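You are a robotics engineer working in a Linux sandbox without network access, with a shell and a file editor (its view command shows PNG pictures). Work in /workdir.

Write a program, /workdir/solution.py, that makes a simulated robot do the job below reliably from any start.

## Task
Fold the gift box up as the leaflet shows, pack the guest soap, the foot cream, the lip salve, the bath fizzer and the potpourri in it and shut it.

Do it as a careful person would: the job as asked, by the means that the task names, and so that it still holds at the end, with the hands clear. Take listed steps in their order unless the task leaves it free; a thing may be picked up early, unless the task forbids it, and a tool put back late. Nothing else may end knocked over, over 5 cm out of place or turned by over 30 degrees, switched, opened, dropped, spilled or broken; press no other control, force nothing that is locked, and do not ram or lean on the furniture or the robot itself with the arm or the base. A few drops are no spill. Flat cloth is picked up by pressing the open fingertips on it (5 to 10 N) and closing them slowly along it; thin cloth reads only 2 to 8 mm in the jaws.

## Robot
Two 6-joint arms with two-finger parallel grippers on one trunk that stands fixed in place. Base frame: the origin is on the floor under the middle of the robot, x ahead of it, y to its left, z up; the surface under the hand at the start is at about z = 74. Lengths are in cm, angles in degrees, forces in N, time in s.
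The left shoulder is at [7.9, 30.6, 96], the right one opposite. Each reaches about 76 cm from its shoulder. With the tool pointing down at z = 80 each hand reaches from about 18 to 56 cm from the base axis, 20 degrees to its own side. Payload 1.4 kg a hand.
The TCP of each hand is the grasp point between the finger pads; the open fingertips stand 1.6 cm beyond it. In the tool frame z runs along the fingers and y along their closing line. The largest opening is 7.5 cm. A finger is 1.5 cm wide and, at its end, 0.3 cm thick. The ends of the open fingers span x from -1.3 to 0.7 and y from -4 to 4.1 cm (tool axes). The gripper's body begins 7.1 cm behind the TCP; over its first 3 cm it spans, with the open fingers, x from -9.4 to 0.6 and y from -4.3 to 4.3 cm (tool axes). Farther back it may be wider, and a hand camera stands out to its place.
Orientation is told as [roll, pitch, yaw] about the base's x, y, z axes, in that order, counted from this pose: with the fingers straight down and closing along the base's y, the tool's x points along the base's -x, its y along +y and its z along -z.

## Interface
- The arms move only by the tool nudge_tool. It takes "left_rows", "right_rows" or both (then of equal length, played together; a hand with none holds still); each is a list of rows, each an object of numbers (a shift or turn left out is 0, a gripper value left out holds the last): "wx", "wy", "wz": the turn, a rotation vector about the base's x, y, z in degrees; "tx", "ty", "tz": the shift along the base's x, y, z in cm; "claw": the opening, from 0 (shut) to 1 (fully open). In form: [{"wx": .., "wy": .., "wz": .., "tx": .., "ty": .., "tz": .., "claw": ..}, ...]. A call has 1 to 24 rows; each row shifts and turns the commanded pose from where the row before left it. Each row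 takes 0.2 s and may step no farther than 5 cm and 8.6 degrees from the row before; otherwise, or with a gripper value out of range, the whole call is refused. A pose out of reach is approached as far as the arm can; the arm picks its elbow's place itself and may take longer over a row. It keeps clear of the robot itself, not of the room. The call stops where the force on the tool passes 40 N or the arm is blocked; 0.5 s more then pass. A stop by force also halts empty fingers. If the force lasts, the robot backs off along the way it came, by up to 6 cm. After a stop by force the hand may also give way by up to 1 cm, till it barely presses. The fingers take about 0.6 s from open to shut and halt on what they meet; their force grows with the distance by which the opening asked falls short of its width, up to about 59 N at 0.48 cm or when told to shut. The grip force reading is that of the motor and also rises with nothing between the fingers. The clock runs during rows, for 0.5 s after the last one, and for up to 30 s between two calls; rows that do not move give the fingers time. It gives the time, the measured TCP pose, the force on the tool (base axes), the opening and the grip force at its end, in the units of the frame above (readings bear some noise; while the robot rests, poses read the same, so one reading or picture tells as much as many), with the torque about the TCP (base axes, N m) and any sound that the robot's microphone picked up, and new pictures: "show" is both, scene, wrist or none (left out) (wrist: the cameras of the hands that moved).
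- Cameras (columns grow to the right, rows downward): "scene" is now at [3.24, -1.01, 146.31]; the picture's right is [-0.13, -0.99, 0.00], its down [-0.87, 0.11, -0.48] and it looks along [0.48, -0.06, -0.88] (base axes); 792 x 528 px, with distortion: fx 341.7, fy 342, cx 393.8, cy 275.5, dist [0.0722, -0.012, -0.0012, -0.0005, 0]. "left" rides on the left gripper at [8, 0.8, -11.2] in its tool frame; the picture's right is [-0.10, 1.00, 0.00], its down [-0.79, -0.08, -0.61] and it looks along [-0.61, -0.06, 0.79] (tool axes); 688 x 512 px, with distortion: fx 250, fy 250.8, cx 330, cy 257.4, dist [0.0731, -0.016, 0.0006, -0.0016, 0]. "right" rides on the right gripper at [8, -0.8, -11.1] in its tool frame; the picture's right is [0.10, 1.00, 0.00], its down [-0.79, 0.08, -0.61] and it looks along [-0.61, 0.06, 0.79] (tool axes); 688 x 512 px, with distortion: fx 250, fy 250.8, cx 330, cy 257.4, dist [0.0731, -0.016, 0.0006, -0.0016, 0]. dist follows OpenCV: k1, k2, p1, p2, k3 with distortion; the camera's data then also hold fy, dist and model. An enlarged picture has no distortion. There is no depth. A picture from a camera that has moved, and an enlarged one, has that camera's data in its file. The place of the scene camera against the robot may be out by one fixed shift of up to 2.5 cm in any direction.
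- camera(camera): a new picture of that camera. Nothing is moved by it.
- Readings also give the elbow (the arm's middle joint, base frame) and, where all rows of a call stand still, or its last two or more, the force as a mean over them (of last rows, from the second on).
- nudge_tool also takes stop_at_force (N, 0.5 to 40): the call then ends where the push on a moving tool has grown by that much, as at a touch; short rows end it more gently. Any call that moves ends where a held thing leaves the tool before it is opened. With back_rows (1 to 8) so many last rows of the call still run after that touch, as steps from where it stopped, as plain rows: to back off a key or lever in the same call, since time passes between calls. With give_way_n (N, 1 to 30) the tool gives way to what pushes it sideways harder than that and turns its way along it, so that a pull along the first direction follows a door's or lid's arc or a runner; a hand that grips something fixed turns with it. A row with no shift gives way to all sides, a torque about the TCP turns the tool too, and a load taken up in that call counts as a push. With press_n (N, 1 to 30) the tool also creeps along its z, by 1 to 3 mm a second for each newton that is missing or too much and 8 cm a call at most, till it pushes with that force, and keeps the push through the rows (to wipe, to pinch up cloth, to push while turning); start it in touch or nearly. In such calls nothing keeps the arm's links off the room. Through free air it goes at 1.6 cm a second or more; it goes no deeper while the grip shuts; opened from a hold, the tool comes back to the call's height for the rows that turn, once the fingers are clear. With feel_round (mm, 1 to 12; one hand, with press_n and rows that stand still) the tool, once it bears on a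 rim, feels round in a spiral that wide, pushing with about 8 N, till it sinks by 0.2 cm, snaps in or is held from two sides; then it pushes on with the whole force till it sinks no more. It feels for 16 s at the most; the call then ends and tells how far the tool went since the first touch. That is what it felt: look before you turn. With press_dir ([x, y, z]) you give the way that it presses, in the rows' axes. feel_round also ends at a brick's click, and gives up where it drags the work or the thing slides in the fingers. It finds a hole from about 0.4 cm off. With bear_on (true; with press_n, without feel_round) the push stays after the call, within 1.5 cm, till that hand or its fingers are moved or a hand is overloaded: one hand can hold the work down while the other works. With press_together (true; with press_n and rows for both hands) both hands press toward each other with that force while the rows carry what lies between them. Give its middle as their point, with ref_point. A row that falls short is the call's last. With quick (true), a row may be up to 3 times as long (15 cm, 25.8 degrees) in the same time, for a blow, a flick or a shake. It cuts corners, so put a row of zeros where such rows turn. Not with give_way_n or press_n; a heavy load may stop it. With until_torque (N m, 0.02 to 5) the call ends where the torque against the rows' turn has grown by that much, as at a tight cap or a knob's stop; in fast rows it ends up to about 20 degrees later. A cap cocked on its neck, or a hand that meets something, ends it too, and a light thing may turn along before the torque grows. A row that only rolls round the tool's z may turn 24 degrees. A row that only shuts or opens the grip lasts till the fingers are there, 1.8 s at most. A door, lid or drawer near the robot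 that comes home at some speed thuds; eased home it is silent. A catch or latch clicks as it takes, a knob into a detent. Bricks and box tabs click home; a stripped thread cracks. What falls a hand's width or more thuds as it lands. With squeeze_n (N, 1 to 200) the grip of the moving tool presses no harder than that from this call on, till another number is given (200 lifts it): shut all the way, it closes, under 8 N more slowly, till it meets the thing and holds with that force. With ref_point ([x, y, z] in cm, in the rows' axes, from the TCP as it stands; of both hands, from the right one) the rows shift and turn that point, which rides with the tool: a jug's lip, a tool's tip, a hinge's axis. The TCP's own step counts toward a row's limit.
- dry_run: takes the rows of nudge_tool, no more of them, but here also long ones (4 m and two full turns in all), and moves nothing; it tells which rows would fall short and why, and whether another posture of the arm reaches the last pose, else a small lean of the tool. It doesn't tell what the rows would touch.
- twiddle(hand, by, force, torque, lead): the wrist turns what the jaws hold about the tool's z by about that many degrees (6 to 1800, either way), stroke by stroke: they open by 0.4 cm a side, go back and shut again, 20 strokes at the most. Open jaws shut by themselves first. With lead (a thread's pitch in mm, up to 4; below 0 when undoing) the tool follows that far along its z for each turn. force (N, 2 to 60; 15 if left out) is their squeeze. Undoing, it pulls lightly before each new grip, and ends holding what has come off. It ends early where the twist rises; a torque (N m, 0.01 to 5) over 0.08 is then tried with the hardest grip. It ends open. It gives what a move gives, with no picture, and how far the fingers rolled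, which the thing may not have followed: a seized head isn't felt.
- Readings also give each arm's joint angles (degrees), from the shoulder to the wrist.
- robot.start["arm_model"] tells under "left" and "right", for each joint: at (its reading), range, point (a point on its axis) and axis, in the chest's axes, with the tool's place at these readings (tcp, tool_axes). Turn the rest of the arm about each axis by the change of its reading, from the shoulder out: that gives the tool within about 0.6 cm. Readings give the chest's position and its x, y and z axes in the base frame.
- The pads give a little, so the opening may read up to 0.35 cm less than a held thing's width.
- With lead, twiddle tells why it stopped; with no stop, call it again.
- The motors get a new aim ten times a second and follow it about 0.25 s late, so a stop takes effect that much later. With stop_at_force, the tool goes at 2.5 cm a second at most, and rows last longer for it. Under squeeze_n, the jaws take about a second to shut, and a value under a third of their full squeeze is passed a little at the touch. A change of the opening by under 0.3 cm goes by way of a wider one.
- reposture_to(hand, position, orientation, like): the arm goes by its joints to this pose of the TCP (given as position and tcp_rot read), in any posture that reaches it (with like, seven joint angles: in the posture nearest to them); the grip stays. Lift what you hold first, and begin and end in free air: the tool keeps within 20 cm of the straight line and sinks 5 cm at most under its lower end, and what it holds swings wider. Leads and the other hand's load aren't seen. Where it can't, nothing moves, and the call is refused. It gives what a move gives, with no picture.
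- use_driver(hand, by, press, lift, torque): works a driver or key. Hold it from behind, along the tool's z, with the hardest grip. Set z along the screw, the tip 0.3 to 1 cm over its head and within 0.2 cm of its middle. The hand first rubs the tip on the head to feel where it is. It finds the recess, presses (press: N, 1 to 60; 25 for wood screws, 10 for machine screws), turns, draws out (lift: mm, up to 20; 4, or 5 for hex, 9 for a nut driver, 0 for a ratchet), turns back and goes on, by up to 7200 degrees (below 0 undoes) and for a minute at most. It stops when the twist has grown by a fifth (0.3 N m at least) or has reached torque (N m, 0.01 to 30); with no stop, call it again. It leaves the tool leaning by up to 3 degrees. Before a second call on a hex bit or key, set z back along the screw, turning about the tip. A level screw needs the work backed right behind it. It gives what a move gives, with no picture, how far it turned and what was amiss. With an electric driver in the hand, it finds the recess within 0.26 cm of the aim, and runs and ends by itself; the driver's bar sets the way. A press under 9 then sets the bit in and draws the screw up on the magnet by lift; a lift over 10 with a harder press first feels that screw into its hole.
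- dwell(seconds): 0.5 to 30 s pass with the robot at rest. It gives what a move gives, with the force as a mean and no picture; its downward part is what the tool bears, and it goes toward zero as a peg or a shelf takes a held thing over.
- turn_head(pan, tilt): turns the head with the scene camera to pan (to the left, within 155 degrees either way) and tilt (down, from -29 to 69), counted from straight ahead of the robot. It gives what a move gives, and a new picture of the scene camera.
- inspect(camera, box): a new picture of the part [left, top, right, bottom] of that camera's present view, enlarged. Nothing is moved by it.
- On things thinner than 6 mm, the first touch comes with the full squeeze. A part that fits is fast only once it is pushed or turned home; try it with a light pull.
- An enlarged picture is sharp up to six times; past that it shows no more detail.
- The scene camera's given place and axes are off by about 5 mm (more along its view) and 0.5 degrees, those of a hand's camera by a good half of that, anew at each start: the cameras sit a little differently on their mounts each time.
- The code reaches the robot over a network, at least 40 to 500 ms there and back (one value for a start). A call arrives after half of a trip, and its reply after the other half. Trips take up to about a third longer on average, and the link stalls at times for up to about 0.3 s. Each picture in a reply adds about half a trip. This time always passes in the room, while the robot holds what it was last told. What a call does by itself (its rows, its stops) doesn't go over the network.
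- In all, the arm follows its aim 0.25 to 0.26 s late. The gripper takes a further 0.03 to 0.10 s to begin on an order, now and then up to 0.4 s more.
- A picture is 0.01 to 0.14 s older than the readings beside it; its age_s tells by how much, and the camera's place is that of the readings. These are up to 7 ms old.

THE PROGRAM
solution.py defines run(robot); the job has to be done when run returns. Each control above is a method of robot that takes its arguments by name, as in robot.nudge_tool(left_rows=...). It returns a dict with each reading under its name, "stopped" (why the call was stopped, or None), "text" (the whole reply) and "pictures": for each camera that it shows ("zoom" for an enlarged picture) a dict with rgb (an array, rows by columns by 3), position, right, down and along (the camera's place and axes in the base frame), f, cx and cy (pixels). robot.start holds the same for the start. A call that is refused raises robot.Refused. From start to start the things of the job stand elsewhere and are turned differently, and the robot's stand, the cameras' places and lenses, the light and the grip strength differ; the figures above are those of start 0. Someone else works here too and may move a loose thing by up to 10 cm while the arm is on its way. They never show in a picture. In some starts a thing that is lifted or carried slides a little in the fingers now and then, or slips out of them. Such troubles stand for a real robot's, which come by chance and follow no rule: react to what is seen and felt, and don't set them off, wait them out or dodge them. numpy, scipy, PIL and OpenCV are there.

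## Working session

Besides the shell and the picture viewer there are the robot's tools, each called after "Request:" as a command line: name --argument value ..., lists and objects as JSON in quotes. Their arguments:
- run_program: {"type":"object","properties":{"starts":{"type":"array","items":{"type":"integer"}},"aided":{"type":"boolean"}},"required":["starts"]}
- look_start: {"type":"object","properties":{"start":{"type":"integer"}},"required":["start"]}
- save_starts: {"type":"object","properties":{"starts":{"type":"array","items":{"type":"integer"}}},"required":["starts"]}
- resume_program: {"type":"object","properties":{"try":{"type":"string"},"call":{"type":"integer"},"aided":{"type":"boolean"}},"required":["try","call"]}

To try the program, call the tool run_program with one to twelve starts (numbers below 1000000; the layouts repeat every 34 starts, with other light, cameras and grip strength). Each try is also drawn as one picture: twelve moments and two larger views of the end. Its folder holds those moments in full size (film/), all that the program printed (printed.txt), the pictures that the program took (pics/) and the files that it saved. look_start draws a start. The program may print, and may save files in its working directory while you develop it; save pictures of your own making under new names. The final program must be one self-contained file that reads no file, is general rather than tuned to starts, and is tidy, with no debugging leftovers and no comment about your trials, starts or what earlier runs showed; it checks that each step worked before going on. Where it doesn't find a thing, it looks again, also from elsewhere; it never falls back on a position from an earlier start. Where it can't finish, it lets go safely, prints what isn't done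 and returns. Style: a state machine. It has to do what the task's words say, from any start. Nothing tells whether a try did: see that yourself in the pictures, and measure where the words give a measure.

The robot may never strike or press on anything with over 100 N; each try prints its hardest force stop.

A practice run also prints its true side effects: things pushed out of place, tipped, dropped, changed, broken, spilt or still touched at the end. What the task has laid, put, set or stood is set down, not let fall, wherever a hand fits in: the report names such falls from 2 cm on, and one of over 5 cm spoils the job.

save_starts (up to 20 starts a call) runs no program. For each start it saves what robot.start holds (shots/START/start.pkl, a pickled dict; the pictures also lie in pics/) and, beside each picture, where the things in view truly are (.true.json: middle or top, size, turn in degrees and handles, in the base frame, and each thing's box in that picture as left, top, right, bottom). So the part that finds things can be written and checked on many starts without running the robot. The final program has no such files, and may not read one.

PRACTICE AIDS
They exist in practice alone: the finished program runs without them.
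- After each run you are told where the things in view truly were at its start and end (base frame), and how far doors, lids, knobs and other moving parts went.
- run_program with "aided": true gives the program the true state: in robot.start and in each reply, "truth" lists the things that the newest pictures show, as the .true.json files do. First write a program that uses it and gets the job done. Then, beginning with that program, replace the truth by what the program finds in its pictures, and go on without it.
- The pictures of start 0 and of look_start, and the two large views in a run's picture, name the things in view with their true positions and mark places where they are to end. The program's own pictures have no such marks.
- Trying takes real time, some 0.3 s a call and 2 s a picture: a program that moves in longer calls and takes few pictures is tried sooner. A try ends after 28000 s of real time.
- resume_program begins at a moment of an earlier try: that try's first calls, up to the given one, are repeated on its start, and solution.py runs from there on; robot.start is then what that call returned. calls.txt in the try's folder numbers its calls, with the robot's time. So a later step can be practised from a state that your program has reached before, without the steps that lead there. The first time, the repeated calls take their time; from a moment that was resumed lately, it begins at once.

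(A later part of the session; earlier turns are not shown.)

```bash
cd /workdir && cat job.py bench.py
```

```text
from folding import *
from packing import *


# ---------------------------------------------------------------- the job

class Job(Folding, Packing):
    """The state machine. Each state does one step, checks it and names the state that follows."""

    TRIES = {'clear': 14, 'drag': 12, 'hand_over': 10, 'pack': 24, 'ears': 8, 'front': 10, 'wings': 12, 'flap': 10}

    def __init__(self, robot):
        super().__init__(robot)
        self.state, self.tries, self.squared = 'survey', {}, set()
        self.packed = self.flush = False

    def advance(self):
        """Run one state, and tell whether to go on. A fit to a picture that shows too little raises ValueError."""
        self.tries[self.state] = self.tries.get(self.state, 0) + 1
        if self.tries[self.state] > self.TRIES.get(self.state, 6):
            return False
        try:
            self.state = getattr(self, self.state)()
        except (Trouble, ValueError, self.robot.Refused) as trouble:
            print(f'{self.state}: {trouble}')
            self.let_go()
        return self.state != 'done'

    def let_go(self):
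        """Free both hands from whatever they touch and take them out of the way."""
        arms = sorted(self.body.arms, key=lambda arm: -arm.force[2])
        for step, arm in itertools.product((self.back_off, self.park), arms):
            try:
                step(arm)
            except (Trouble, self.robot.Refused):
                arm.restart()

    def left_to_do(self):
        folded = self.packed or self.state == 'pack'
        missing = [f'packing the {item.name}' for item in self.items if not (folded and self.is_packed(item))]
        return ', '.join(([] if folded else ['folding the box']) + missing + ['shutting the lid'])

    def back_off(self, arm):
        self.move({each: 3 * [STAY] for each in self.body.arms})
        self.release(arm, min(OPEN, arm.opening + 2), 5)
        self.rise(arm, 14)

    @property
    def home(self):
        """Where the box stands for most of the work."""
        return self.station(max(37, self.edge + 7), 1)

    @property
    def first_place(self):
        """Where a finger gets at the near edge of the blank: well on the table, or standing out over it."""
        return self.station(max(37, self.edge + (17 if self.edge < 26.5 else 10.5)))

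    def find_blank(self):
        for picture in map(self.eyes.wide, PANS):
            outlines = picture.blobs(picture.pink > .6, TABLE)
            if outlines and cv2.contourArea(outlines[0]) > 500:
                break
        else:
            raise Trouble('the blank is not to be seen')
        moments, flat = cv2.moments(outlines[0]), Shape({})
        middle = np.array([moments['m10'], moments['m01'], 0]) / moments['m00']
        yaw = np.degrees(np.arctan2(-2 * moments['mu11'], moments['mu02'] - moments['mu20'])) / 2
        guesses = [Frame(*(middle - 6.5 * hand * between(Y, -X, yaw))[:2], yaw, hand) for hand in (1, -1)]
        found = [picture.search(guess, flat, np.arange(-4, 4.1, .5), np.arange(-8, 9, 2), .7) for guess in guesses]
        self.box = max(found, key=lambda pair: pair[1])[0]

    def survey(self):
        self.park()
        self.find_blank()
        if self.eyes.level(self.box) < .6:
            raise Trouble('the blank does not look as it should')
        self.find_blank()
        self.edge, self.leaflet = self.eyes.ahead.table_edge(), self.eyes.ahead.leaflet()
        self.aft, self.fore = self.body.arms[::self.box.hand]
        for item in self.items:
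            if not item.find(self.eyes.ahead):
                self.seek(item)
        return 'calibrate'

    def calibrate(self):
        """Fit each arm's errors to the way its camera sees the blank."""
        for arm in self.body.arms:
            self.look()
            before, own = self.box, np.array([1, arm.side, 1])
            views = []
            for tip, along, camera in (([38, 12, 92], -UP, Y - X), ([38, 5, 82], -UP, Y - X), ([38, 5, 82], [.5, -.5, -1], Y - X),
                                       ([38, 9, 82], -UP, -X), ([38, 9, 82], [.2, -.7, -1], -X), ([47, 10, 82], -UP, Y),
                                       ([30, 5, 82], [0, -.3, -1], Y), ([42, 28, 88], [0, -.4, -1], Y)):
                self.travel({arm: Aim(own * tip, tool_axes(own * along, own * camera), 0 if views else OPEN)})
                if not views:
                    self.eyes.find_fingertips(arm)
                views.append(self.eyes.hand_pose(arm, self.box))
            self.park()
            self.look()
            if not self.stands_at(before, .4, 1) or not arm.calibrate([view for view in views if view]):
                raise Trouble('the views of the blank do not agree')
        return 'clear'

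    def crowded(self, points, margin):
        """Which points lie where the blank or the folding hands will come."""
        goal = self.first_place
        zones = [(self.box.moved((goal.place - self.box.place) * t), (SIDE_END, FRONT_END, FLAP_END)) for t in np.linspace(0, 1, 12)]
        zones += [(place, (16.5, 25, 41)) for place in (goal, self.home, self.station(34.5))]
        inside = np.zeros(len(points), bool)
        for frame, (side, front, back) in zones:
            x, y, _ = frame.local(points).T
            inside |= (abs(x) < side + margin) & (y > -front - margin) & (y < back + margin)
        return inside

    def clear(self):
        """Move one item that lies in the way to the side."""
        for item in self.items:
            if self.crowded(item.rim(), .7).any():
                self.seek(item)
                arm = self.body.arms[int(item.centre[1] < 0)]
                spots = grid(np.arange(max(30, self.edge + 5), 62, 1.5), arm.side * np.arange(36, 51.1, 1.5), TABLE)
                self.set_aside(arm, item, spots[~self.crowded(spots, 2.2 + np.hypot(*item.size[:2]) / 2)])
                self.park(arm)
                self.seek(item)
                return 'clear'
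        return 'drag'

    def drag(self):
        """Slide the blank under two fingertips until it lies square in front of the robot."""
        self.park()
        self.look()
        goal = self.first_place
        if self.stands_at(goal, 1.2, 4):
            return 'near_side'
        self.slide(goal)
        return 'drag'

    def near_side(self):
        self.look()
        if not self.stands_at(self.first_place, 1.4, 5):
            return 'drag'
        self.hold(self.aft, 11.5, 7, 15, -2 * X - 15 * UP)
        section = Section(self.box, -X, -Y, -3 * Y, 22)
        self.lift_side(self.fore, section, 35, 25)
        self.rise(self.aft, 6)
        self.move({self.aft: [Aim(self.aft.tip + self.box.axes @ [-4, 15, 10])]}, step=3)
        self.roll_side(self.fore, section, (max(37, self.edge + 10.5) - self.box.centre[0] - HALF_WIDTH) * X)
        self.angles['near side'] = 75
        return 'far_side'

    def far_side(self):
        self.park()
        self.look()
        self.measure({'near side': (0, 100)})
        if self.angles['near side'] < 45:
            return 'near_side'
        self.take_wall(self.fore, 'near')
        self.carry(self.fore, self.station(34.5, 2))
        self.move({self.fore: [Aim(force=-(12 if self.edge < 24 else 0) * UP + 2 * X)]})
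        self.look()
        section = Section(self.box, X, Y, 6 * Y, 22)
        self.lift_side(self.aft, section, 42, 16)
        self.release(self.fore, 3, 4)
        self.rise(self.fore, 12)
        self.park(self.fore)
        self.roll_side(self.aft, section, (self.home.centre[0] - self.box.centre[0] + HALF_WIDTH) * X)
        self.angles['far side'] = 75
        return 'square_sides'

    def measure_sides(self):
        for place in 2 * ('near', 'far'):
            self.measure({place + ' side': (0, 105)})
            for end in ('front', 'back'):
                self.measure({f'{place} {end} ear': (-54, 120)})

    def check_tray(self):
        """Look at the sides and ears with both hands out of the way, and bring the box back if it has strayed."""
        self.park()
        self.look()
        self.measure_sides()
        if self.angles['near side'] > 60 and not self.stands_at(self.home, 3, 8):
            self.take_wall(self.fore, 'near')
            self.carry(self.fore, self.home)
            self.release(self.fore)
            self.park()
            self.look()

    def square_sides(self):
        """Bring each side up to a right angle."""
        self.check_tray()
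        for place, arm, holder in (('near', self.fore, self.aft), ('far', self.aft, self.fore)):
            angle, sign = self.angles[place + ' side'], SIGN[place]
            if angle < 45:
                return place + '_side'
            if angle < 82 or place not in self.squared:
                self.hold(holder, -sign, -6 * sign, 25, 2 * sign * X - 15 * UP)
                self.push_over(arm, place, 15)
                self.rise(holder, 10)
                self.squared.add(place)
                self.angles.update({place + ' side': 87, place + ' front ear': -12, place + ' back ear': -12})
                return 'square_sides'
        return 'ears'

    def ears(self):
        """Turn in the two ears at one end. The back wall cannot rise past an ear that stands out over its crease."""
        self.check_tray()
        leeway = self.tries['ears'] / 2
        for end, arm, holder, least in (('back', self.aft, self.fore, 88), ('front', self.fore, self.aft, 81)):
            places = [place for place in ('far', 'near') if self.angles[f'{place} {end} ear'] < least - leeway]
            if places:
                self.hold(holder, 0, -12 * SIGN[end], 20, -14 * UP)
                for place in places:
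                    name = f'{place} {end} ear'
                    self.look()
                    self.turn_ear(arm, place, end, 157 + 3 * SIGN[place] + 6 * (self.angles[name] > 60))
                    self.angles[name] = 87
                    self.park(arm)
                self.rise(holder, 10)
                return 'ears'
        return 'front'

    def measure_front(self):
        stages = [(90, 80, 100)] + [(front, min(bend, 55), max(bend - 55, 0)) for front in range(0, 70, 6) for bend in range(0, 130, 9)]
        stages = [{**self.angles, 'front': front, 'top': top, 'inner': inner} for front, top, inner in stages]
        self.angles = self.picture.best_angles(self.box, stages, .5)

    def check_front(self):
        self.park()
        self.look()
        self.measure_front()

    def front(self):
        """Crease the front wall, or roll it in once it is creased."""
        self.check_front()
        if self.angles['front'] > 80:
            return 'lock'
        self.hold(self.aft, -1.5, 1.6, 29, -2 * Y - 15 * UP)
        self.body.heard = ''
        if self.angles['front'] < 25:
            self.raise_front(self.fore)
            self.angles.update(front=50, top=45, inner=10)
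        else:
            self.roll_front(self.fore)
            self.angles.update({'front': 90, 'top': 80, 'inner': 100, 'near side': 89, 'far side': 89,
                                'near front ear': 90, 'far front ear': 90})
        self.rise(self.aft, 12)
        return 'front'

    def lock(self):
        """Press the tabs of the inner wall home. Each clicks; a double wall that keeps standing is locked as well."""
        self.check_front()
        if self.angles['front'] < 80:
            return 'front'
        self.seat_front(self.fore, 22)
        if self.body.heard.count('click') >= 2:
            return 'hand_over'
        self.travel({self.fore: self.box.aim([0, -8.85, 9], -UP, -X, 4)})
        self.move({self.fore: [self.box.aim([0, -8.85, 2.6])]})
        self.pinch_front(self.fore)
        return 'lock' if self.tries['lock'] < 3 else 'hand_over'

    def hand_over(self):
        """Bring one item round to the front while the lid still lies flat."""
        for item in self.items:
            if self.box.local(item.centre)[1] > -HALF_DEPTH:
                self.park()
                self.seek(item)
                arm = self.body.arms[int(item.centre[1] < 0)]
                spots = self.box.at(grid(np.arange(-9, 9.1, 1.5), np.arange(-24, -14.9, 1.5), 0))
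                self.set_aside(arm, item, spots[spots[:, 0] > max(30, self.edge + 4.5)])
                self.park()
                self.seek(item)
                return 'hand_over'
        return 'lid'

    @property
    def lid_slope(self):
        return self.angles['back'] + self.angles['lid']

    @property
    def last_place(self):
        """Where the box stands for the work on its lid and for packing."""
        return self.station(max(38, self.edge + 9.5), 1)

    def measure_lid(self):
        self.look()
        self.measure({'back': (0, 93), 'lid': (0, 96 if self.packed else 60)})
        for name, most in (('near wing', 110), ('far wing', 110), ('flap', 84)):
            self.measure({name: (-15, most)})

    def hold_for_lid(self, turned=False):
        """Hold the box by its front wall, turned a little if the wrist needs it, and look at the lid."""
        if not self.fore.holds:
            self.park()
            self.look()
            self.take_front(self.fore)
        elif self.box.local(self.aft.tip)[1] < 30:
            self.move({self.aft: [Aim(self.aft.tip + self.box.axes @ [-2, 12, 1])]})
        self.park(self.aft)
        goal = self.last_place.moved(UP * turned * self.box.hand * (self.last_place.centre[0] - 19))
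        if not self.stands_at(goal, 1.5, 4):
            self.move({self.fore: [Aim(force=ZERO)]})
            self.carry(self.fore, goal)
        self.move({self.fore: [Aim(force=-8 * UP)]})
        self.measure_lid()

    def lid(self):
        """Crease the back wall and the lid."""
        self.hold_for_lid()
        if self.lid_slope > 50:
            return 'wings'
        if self.lid_slope > 25:
            self.take_flap(self.aft)
        else:
            self.scoop_flap(self.aft, self.fore)
        self.crease_lid(self.aft)
        self.angles.update(back=42, lid=28)
        return 'lid'

    def wings(self):
        """Bend one wing of the lid. A wing that stands out would land on the rim of the side."""
        self.hold_for_lid(turned=True)
        for place in ('far', 'near'):
            name = place + ' wing'
            if name not in self.squared or self.angles[name] < 80 - self.tries['wings']:
                self.turn_wing(self.aft, place, 158 + 8 * (self.angles[name] > 55))
                self.squared.add(name)
                self.angles[name] = 88
                return 'wings'
        return 'flap'

    def flap(self):
        self.hold_for_lid()
        if self.angles['flap'] < 36:
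            self.turn_flap(self.aft)
            self.angles['flap'] = 50
            return 'flap'
        self.release(self.fore, 3.6, 9)
        return 'shut' if self.packed else 'pack'

    def pack(self):
        """Put one item into the box, or first to a place from which that can be done."""
        self.park()
        self.look()
        for item in self.items:
            self.seek(item)
        for item in self.items:
            if not self.is_packed(item):
                item.leeway += .2 * self.over_base(item.centre)
                plan = self.plan_packing(item)
                if plan:
                    self.transfer(self.fore, *plan)
                else:
                    spots = grid(np.arange(max(36, self.edge + 5), 50, 1.5), self.fore.side * np.arange(18, 45, 1.5), TABLE)
                    self.set_aside(self.fore, item, spots[np.linalg.norm(spots - item.centre, axis=1) > 3])
                return 'pack'
        self.packed = True
        return 'shut'

    def shut(self):
        """Shut the lid, and see with the hands clear that it stays shut."""
        self.park()
        self.measure_lid()
        if self.lid_slope > (174 if self.flush else 177):
            return 'done'
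        if self.lid_slope < 42:
            return 'lid'
        if self.lid_slope < 100 and (self.angles['flap'] < 30 or not self.stands_at(self.last_place, 4, 10)):
            return 'flap'
        self.raise_back()
        if self.lower_lid() and self.tuck_flap():
            self.flush = self.press_lid()
            self.angles.update(back=88, lid=93, flap=85)
        self.leave_box()
        return 'shut'


def run(robot):
    job = Job(robot)
    while job.advance():
        pass
    if job.state != 'done':
        job.let_go()
        print(f'Gave up in the step "{job.state}". Not done: {job.left_to_do()}.')
from sight import *


# ---------------------------------------------------------------- the bench

TRAY = [name for name in PANELS if name.endswith(('base', 'side', 'ear', 'front', 'top', 'inner'))]


class Bench:
    """What is known of the things on the table, and the moves and looks that all steps share."""

    def __init__(self, robot):
        self.robot, self.body = robot, Body(robot)
        self.eyes = Eyes(self.body)
        self.move, self.travel, self.wait = self.body.move, self.body.travel, self.body.wait
        self.box = self.edge = self.leaflet = self.fore = self.aft = self.picture = None
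        self.angles = dict.fromkeys(PANELS, 0)
        self.items = [Item('lip salve', (4.2, 4.2, 1.7), (.27, 1), (-.2, .1), (-.6, .2), top_only=True),
                      Item('potpourri', (5, 4.5, 2), (.02, .3), (.08, 1), (4.5, 4.9), X),
                      Item('bath fizzer', (4.8, 4.8, 2), (-1, -.07), (.02, 1), (-4.2, 4.8)),
                      Item('guest soap', (5.8, 4, 2), (-1, -.06), (-1, -.08), (5, -2.3), Y),
                      Item('foot cream', (7.8, 3, 2), (-.03, .16), (-1, -.28), (-2.2, -4.8), X)]

    def station(self, x, y=0):
        """The box standing square at x, and by y toward the side of its lid."""
        return Frame(x, y * self.box.hand, 0, self.box.hand)

    def stands_at(self, goal, reach, swing):
        off = self.box.place - goal.place
        return np.hypot(*off[:2]) < reach and abs(off[2]) < swing

    def look(self):
        """Find the box again; where that fails, look wider."""
        shape = Shape(self.angles)
        names = TRAY if self.angles['back'] else PANELS
        found = []
        for spread, margin in ((3, 28), (12, 70)):
            picture = self.eyes.close(self.box.at(shape.edges()), margin)
            steps = np.arange(-spread, spread + .1, .75)
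            box = picture.search(self.box, shape, steps, 3 * steps, .6, names)[0]
            box, share = picture.locate(box, shape, (1, .5, .3), names)
            found.append((picture, box, share))
            if share < .75:
                found += [(picture, *picture.locate(box.moved(off * X), shape, (.5, .3), names)) for off in (-.6, .6)]
            self.picture, box, share = max(found, key=lambda entry: entry[2])
            if share > .6:
                break
        if share < .38:
            raise Trouble('the box is not to be seen')
        self.box = box

    def measure(self, ranges):
        """Take the angles of hinges that hang together, {hinge: (low, high)}, from the last look."""
        choices = [np.arange(low, high + 1, 3) for low, high in ranges.values()]
        for slack in (.35, .03):
            choices = [{**self.angles, **dict(zip(ranges, values))} for values in itertools.product(*choices)]
            self.angles = self.picture.best_angles(self.box, choices, slack)
            choices = [self.angles[name] + np.arange(-6, 7) for name in ranges]

    def rise(self, arm, height):
        """Ease off and lift the hand to at least this height over the table."""
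        self.move({arm: [Aim(force=ZERO), Aim(arm.tip + max(0, TABLE + height - arm.tip[2]) * UP)]}, step=2.5)

    def park(self, *arms):
        self.travel({arm: Aim([22, 45 * arm.side, 99], turn(UP * 45 * arm.side) @ TOOL_DOWN) for arm in arms or self.body.arms})

    def pressing(self, arm, point, camera, aside=0):
        """Shut fingers on the flat card, leaning aside from the other arm, and back as far as it takes to reach."""
        for lean in range(5, 46, 5):
            R = tool_axes(turn(-arm.side * aside * X) @ between(-UP, arm.outward(point), lean), camera)
            if arm.reaches(point, R):
                return point + UP * (CARD / 2 + .9 * abs(R[2, 0])), R
        raise Trouble('the box is out of reach')

    def press(self, poses, force):
        """Set the fingertips down at {arm: (tip, R)} and bear on them."""
        self.travel({arm: Aim(tip + 8 * UP, R, 0) for arm, (tip, R) in poses.items()}, squeeze_n=200)
        self.move({arm: [Aim(tip + UP)] for arm, (tip, _) in poses.items()})
        self.move({arm: [Aim(tip), Aim(force=force)] for arm, (tip, _) in poses.items()}, step=.4)

    def hold(self, arm, x, y, aside, force):
        """Hold the box down."""
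        self.press({arm: self.pressing(arm, self.box.at([x, y, 0]), -X, aside)}, self.box.axes @ force)

    def slide(self, goal):
        """Slide the card to the goal under a fingertip of each hand, making up for what they slip."""
        def over(arm, point):
            return self.pressing(arm, np.r_[point[:2], TABLE], 2 * arm.side * Y - X)

        points = {self.fore: -11.5 * Y, self.aft: 21 * Y}
        self.press({arm: over(arm, self.box.at(point)) for arm, point in points.items()}, -10 * UP)
        for _ in range(4):
            paths = {}
            for arm, point in points.items():
                shift = goal.at(point) - self.box.at(point)
                pull = 3 * shift / max(2, np.linalg.norm(shift))
                paths[arm] = [Aim(force=pull - 10 * UP), Aim(*over(arm, arm.tip + shift)), STAY]
            self.move(paths, step=1)
            self.box = self.box.moved(.8 * (goal.place - self.box.place))
            self.look()
            if self.stands_at(goal, .7, 2):
                break
        self.move({arm: [Aim(arm.seen_tip, force=ZERO), Aim(arm.seen_tip + 9 * UP)] for arm in points})

    def carry(self, arm, goal):
        """Slide the box, which goes with this hand, to the goal."""
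        spin = turn(UP * (goal.place - self.box.place)[2])
        self.move({arm: [Aim(goal.centre + spin @ (arm.tip - self.box.centre), spin @ arm.R), STAY]}, step=.8, swing=2.5)
        self.box = goal

    def grip(self, arm, aim, low, high):
        """Bring the open jaws over the card and shut them on it."""
        self.move({arm: [aim, STAY, Aim(width=0), STAY, STAY]}, step=1.5, squeeze_n=200)
        self.check_grip(arm, low, high)

    def check_grip(self, arm, low, high, name='card'):
        if arm.opening >= high:
            self.wait(1)
        arm.holds = low < arm.opening < high
        if not arm.holds:
            raise Trouble(f'the {name} is not in the jaws')

    def release(self, arm, width=3, distance=8):
        """Ease off, open the jaws and draw them back."""
        arm.holds = False
        self.move({arm: [Aim(force=ZERO), Aim(width=width), STAY, STAY, Aim(arm.tip - distance * arm.R[:, 2])]})
```

```bash
cd /workdir && ls runs/089_start32 && cat runs/089_start32/printed.txt | head -40 && wc -l runs/089_start32/calls.txt && tail -60 runs/089_start32/calls.txt | cut -c1-260
```

```text
calls.txt
film
film.png
pics
printed.txt
solution.py
clear: stopped in row 2 (left hand): the held thing left the tool; the commanded pose is now the measured one
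pack: the fingers do not get down to the guest soap
pack: an arm falls short
pack: an arm falls short
pack: an arm falls short
pack: an arm falls short
pack: an arm falls short
pack: an arm falls short
pack: the fingers do not get down to the guest soap
pack: an arm falls short
pack: an arm falls short
pack: an arm falls short
pack: an arm falls short
pack: an arm falls short
pack: an arm falls short
pack: an arm falls short
pack: an arm falls short
pack: an arm falls short
pack: an arm falls short
pack: an arm falls short
pack: an arm falls short
pack: an arm falls short
Gave up in the step "pack". Not done: packing the guest soap, packing the foot cream, shutting the lid.
860 runs/089_start32/calls.txt
801 1398.6 s inspect
802 1400.8 s nudge_tool
803 1401.7 s nudge_tool
804 1403.2 s nudge_tool
805 1404.5 s nudge_tool
806 1406.6 s nudge_tool
807 1407.8 s nudge_tool
808 1409.1 s nudge_tool
809 1411.2 s nudge_tool
810 1412.5 s nudge_tool
811 1413.8 s nudge_tool
812 1416.0 s nudge_tool
813 1417.0 s reposture_to
814 1418.1 s nudge_tool
815 1418.3 s inspect
816 1418.7 s inspect
817 1419.0 s inspect
818 1419.3 s inspect
819 1419.7 s inspect
820 1420.0 s inspect
821 1422.4 s nudge_tool
822 1423.3 s nudge_tool
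823 1424.6 s nudge_tool
824 1425.5 s nudge_tool
825 1426.8 s nudge_tool
826 1428.9 s nudge_tool
827 1430.1 s nudge_tool
828 1431.4 s nudge_tool
829 1433.5 s nudge_tool
830 1434.9 s nudge_tool
831 1436.0 s nudge_tool
832 1438.1 s nudge_tool
833 1439.1 s reposture_to
834 1440.3 s nudge_tool
835 1440.5 s inspect
836 1440.8 s inspect
837 1441.3 s inspect
838 1441.6 s inspect
839 1441.9 s inspect
840 1442.3 s inspect
841 1444.6 s nudge_tool
842 1445.5 s nudge_tool
843 1447.0 s nudge_tool
844 1448.4 s nudge_tool
845 1450.5 s nudge_tool
846 1451.6 s nudge_tool
847 1453.0 s nudge_tool
848 1455.1 s nudge_tool
849 1456.4 s nudge_tool
850 1457.6 s nudge_tool
851 1459.7 s nudge_tool
852 1460.7 s reposture_to
853 1462.0 s nudge_tool
854 1464.1 s nudge_tool
855 1465.3 s nudge_tool
856 1466.6 s nudge_tool
857 1468.8 s nudge_tool
858 1469.9 s nudge_tool
859 1471.0 s nudge_tool
860 1472.1 s nudge_tool
```

```bash
cd /workdir && cat dev.py mk.sh lg.sh
```

```text
# practice-only harness: logging + state pickles
import re,os,sys,pickle,time,builtins,traceback
import numpy as np
from job import *
import motion,sight,bench,packing,job as jobmod
np.set_printoptions(suppress=True,precision=1,linewidth=250)
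AB={'near side':'Ns','far side':'Fs','near front ear':'Nfe','far front ear':'Ffe','near back ear':'Nbe','far back ear':'Fbe','front':'fw','top':'top','inner':'in','back':'bw','lid':'lid','near wing':'Nw','far wing':'Fw','flap':'flap'}
START=int(os.getcwd().split('start')[-1].split('_')[0]) if 'start' in os.getcwd() else 0
class G: troubles=0;meas={};margin=False;f=None;job=None;T={};now={};n=0;t=0;zoom=();last={};hand=1
def log(*a):
    if G.f is None: G.f=open('log.txt','w')
    if G.meas: builtins.print('MEAS',*G.meas.values(),file=G.f);G.meas={}
    builtins.print(' '.join(' '.join(map(str,a)).split()).replace('[ ','[').replace(' ]',']'),file=G.f,flush=True)
def upd(r):
    G.now={}
    for t in r.get('truth',[]):
        if t['name']=='gift box': G.hand=1 if abs(t['yaw'])<90 else -1
    for t in r.get('truth',[]):
        k=t['name'].replace('gift box ','').replace('lid wing','wing').replace('lid flap','flap').replace('wall top','top').replace(' wall','')
        a,b=('near','far')[::G.hand];G.now[k.replace('left',a).replace('right',b)]=t
    if 'lid' in G.now and 'gift box' in G.now and 'back' not in G.now and 'pivot' in G.now['lid']:
        t=G.now['gift box'];p=turn(-UP*t['yaw'])@(np.array(G.now['lid']['pivot'])-t['centre']);G.now['back']={'now':np.degrees(np.arctan2(p[2],p[1]-9.17))}
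    G.T.update(G.now)
def tbox():
    t=G.T.get('gift box')
    return t and Frame(*t['centre'][:2],(t['yaw']+90)%180-90,G.hand)
def changes():
    o=''
    if 'gift box' in G.now:
        t=G.now['gift box'];s=f'{tbox().place}'+(f't{t["tilt"]}' if t['tilt'] else '')
        if s!=G.last.get('box'): o+=' box'+s;G.last['box']=s
    for k,v in AB.items():
        if k in G.now and 'now' in G.now[k] and abs(G.now[k]['now']-G.last.get(k,0))>1.5: G.last[k]=G.now[k]['now'];o+=f' {v}={G.last[k]:.0f}'
    for i in G.job.items:
        if i.name in G.now:
            t=G.now[i.name];c=np.array(t['centre'])
            if np.linalg.norm(c-G.last.setdefault(i.name,c))>.25: G.last[i.name]=c;o+=f' {i.name[-5:]}{c}{t["yaw"]:.0f}'+(f't{t["tilt"]}' if t.get('tilt') else '')
    return o
class Proxy:
    def __init__(s,robot): s.r=robot;s.start=robot.start;s.Refused=robot.Refused
    def __getattr__(s,name):
        def call(**k):
            try: r=getattr(s.r,name)(**k)
            except s.Refused as e: log('REFUSED',name,str(e)[:200]);raise
            finally: G.n+=1
            upd(r);G.t=r.get('time',G.t)
            if name not in('nudge_tool','dwell'): return r
            f=sys._getframe(1)
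            while f.f_code.co_filename.endswith(('motion.py','dev.py')): f=f.f_back
            tag=f.f_code.co_name;j=G.job;o=f'[{G.n}] {tag}:{f.f_lineno}';box=j.box or Frame(0,0,0,1)
            if tag in('park','stand_back','calibrate','fly','transfer'): box=Frame(0,0,0,1)
            tip=None
            for a in j.body.arms:
                a.read(r)
                if a.name+'_rows' in k:
                    at,R=a.chain.forward(a.q)[:2];tip=a.seen_tip;o+=f' {a.name[0]}{box.local(a.seen_tip)}'
                    if len(k[a.name+'_rows'])<24:
                        o+=f' e{(a.seen_tip-a.tip)@box.axes}';e=turn_of(a.seen_R@a.R.T)@box.axes
                        if abs(e).max()>2.5: o+=f' r{np.round(e).astype(int)}'
                        if np.linalg.norm(turn_of(R@a.R.T))>1 or np.linalg.norm(at-a.tip)>.1: o+=f' MISS{np.round(a.q).astype(int)}'
                    o+=f' F{np.round(np.array(r[a.name+"_force"])@box.axes).astype(int)} w{a.opening:.2f}'
            ex={k:v for k,v in r.items() if not k.startswith(('left_','right_','chest','head','left joints','right joints','stops so')) and k not in('text','time','truth','pictures') and v}
            c=changes();L,R=j.body.arms
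            if G.margin and tip is not None and np.linalg.norm(L.seen_tip-R.seen_tip)<32:
                a=L if 'left_rows' in k else R;d=s.dry_run(**{a.name+'_rows':[dict(ty=-a.side*.5)]*8})
                m=re.search(r'ows? (\d+)[^.]*other arm',d['text']);c=(f' GAP{(int(m[1])-1)/2}' if m else '')+c
            if c or ex or 'MISS' in o or tag not in('park','stand_back','calibrate','fly','rise','hand','press'): log(o+c,'!!'+str(list(ex.values()))[:200] if ex else '')
            if tag in G.zoom and j.eyes.ahead:
                if tip is not None: G.tip=tip
                u,v=j.eyes.ahead.pixel(G.tip);w=G.zoom[tag];u=np.clip(u,w/2,792-w/2);v=np.clip(v,w/3,528-w/3)
                s.inspect(camera='scene',box=[int(u-w/2),int(v-w/3),int(u+w/2),int(v+w/3)])
            return r
        return call
def wrap(cls,name,after):
    old=getattr(cls,name)
    def new(s,*a,**k):
        t=time.process_time();r=old(s,*a,**k);G.cpu=time.process_time()-t;after(s,r,*a);return r
    setattr(cls,name,new)
wrap(Picture,'fit',lambda s,r,*a:setattr(G,'share',r[1]))
wrap(Bench,'look',lambda s,r,*a:log(f'[{G.n}] LOOK',s.box.place,'err',tbox() and s.box.place-tbox().place,f'share {G.share:.2f}',changes()))
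def _meas(s,r,hs):
    for h in hs: t=G.T.get(h,{}).get('now',np.nan);G.meas[h]=f'{AB[h]}:{s.angles[h]}/{t:.0f}'+('' if h in G.now else '?')
wrap(Bench,'measure',_meas);wrap(Job,'measure_front',lambda s,r:_meas(s,r,('front','top','inner')))
wrap(Eyes,'find_fingertips',lambda s,r,arm:log(' tips',r,np.round(arm.camera_shift,2).tolist()))
def _cal(s,r,views):
    m=np.array([np.r_[s.chain.forward(q)[0]-t,turn_of(s.chain.forward(q)[1]@R.T)] for q,t,R in views] or [np.zeros(6)])
    log(' CAL',s.name,r,len(views),'rms',np.round(m.std(0),2).tolist(),'shift',views and s.chain.forward(views[0][0])[0]-s.told.forward(views[0][0])[0])
wrap(Arm,'calibrate',_cal)
def _find(s,r,p,*a):
    t=G.T.get(s.name);cam='scene' if p.eye[2]>130 else 'hand'
    if r and t: log(f'[{G.n}] FIND',s.name[-5:],cam,s.centre[:2],'err',(s.centre-t['centre'])[:2],'' if s.round else round((s.yaw-t['yaw']+90)%180-90))
    else: log(f'[{G.n}] FIND',s.name[-5:],cam,r and s.centre)
wrap(Item,'find',_find)
wrap(Packing,'plan',lambda s,r,arm,item,*a:log(' PLAN',item.name,arm.name,r and f'across {r[0].across} lean {r[0].lean} head {r[1]:.0f} -> {r[2][:2]} box{s.box.local(r[2])[:2]} {r[3]:.0f}',f'cpu {G.cpu:.1f}'))
jobmod.print=lambda *a:(log('PRINT',*a),builtins.print(*a),setattr(G,'troubles',G.troubles+1))
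Item.leeway=Item.doubts=0;Arm.holds=False;Arm.drift=0
Job.FRESH=lambda:dict(squared=set(),packed=False,flush=False)
class P(pickle.Pickler):
    def persistent_id(s,o): return 'robot' if isinstance(o,Proxy) else None
def go(robot,stop=None,resume=None,zoom={},state=None,limit=2400,margin=False,troubles=99):
    proxy=Proxy(robot);upd(robot.start);G.zoom=zoom;G.margin=margin
    if resume:
        import glob
        class U(pickle.Unpickler):
            def persistent_load(s,i): return proxy
        run,name=resume[START] if isinstance(resume,dict) else resume
        f=glob.glob(f'/workdir/runs/{run}_start{START}/state_*{name}.pkl')[0];G.job=j=U(open(f,'rb')).load();G.n=int(f.split('state_')[1][:3])
        j.state=state or j.state;j.tries={};j.__dict__={**Job.FRESH(),**j.__dict__}
        if not hasattr(j,'leaflet'): j.leaflet=Picture(pickle.load(open(f'/workdir/runs/047_start{START}/out.pkl','rb'))['scene']['pictures']['scene'],*j.eyes.correction).leaflet()
    else: G.job=j=Job(proxy)
    t0=None
    try:
        while j.state!=stop:
            t0=G.t if not t0 else t0
            if G.t-t0>limit or G.troubles>=troubles: break
            log(f'=== {j.state} call {G.n} t {G.t:.0f}'+(f' edge {j.edge}' if j.state=='calibrate' else ''))
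            j.picture=None;j.body.reply={}
            if j.eyes.ahead is not None and j.state!='calibrate': a=j.eyes.ahead;a.red=a.blue=a.pink=None;a.light=np.zeros(a.light.shape,bool)
            P(open(f'state_{G.n:03d}_{j.state}{j.tries.get(j.state,0)}.pkl','wb')).dump(j)
            if not j.advance(): break
    except Exception: log(traceback.format_exc()[-900:]);j.let_go()
    log(f'=== END {j.state} call {G.n} t {G.t:.0f}',' '.join(f'{v}={G.T[k]["now"]:.0f}' for k,v in AB.items() if 'now' in G.T.get(k,{})))
    if j.state==stop: j.picture=None;j.body.reply={};P(open(f'state_{G.n:03d}_{j.state}0.pkl','wb')).dump(j)
# mk.sh "args of dev.go"
printf "import sys; sys.path.insert(0,'/workdir')\nimport dev\ndef run(robot): dev.go(robot,$1)\n" > /workdir/solution.py
# lg.sh RUN regex [cols] [tail]
for d in /workdir/runs/$1*; do echo "== $(basename $d)"; grep -E "${2:-.}" $d/log.txt | cut -c1-${3:-170} | tail -n ${4:-60}; done
```

Request:
save_starts --starts '[30,31,32,33]'

```text
shots/30: start.pkl, pics/000_scene.true.json, pics/000_right.true.json, pics/000_left.true.json
shots/31: start.pkl, pics/000_scene.true.json, pics/000_right.true.json, pics/000_left.true.json
shots/32: start.pkl, pics/000_scene.true.json, pics/000_right.true.json, pics/000_left.true.json
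shots/33: start.pkl, pics/000_scene.true.json, pics/000_right.true.json, pics/000_left.true.json
```

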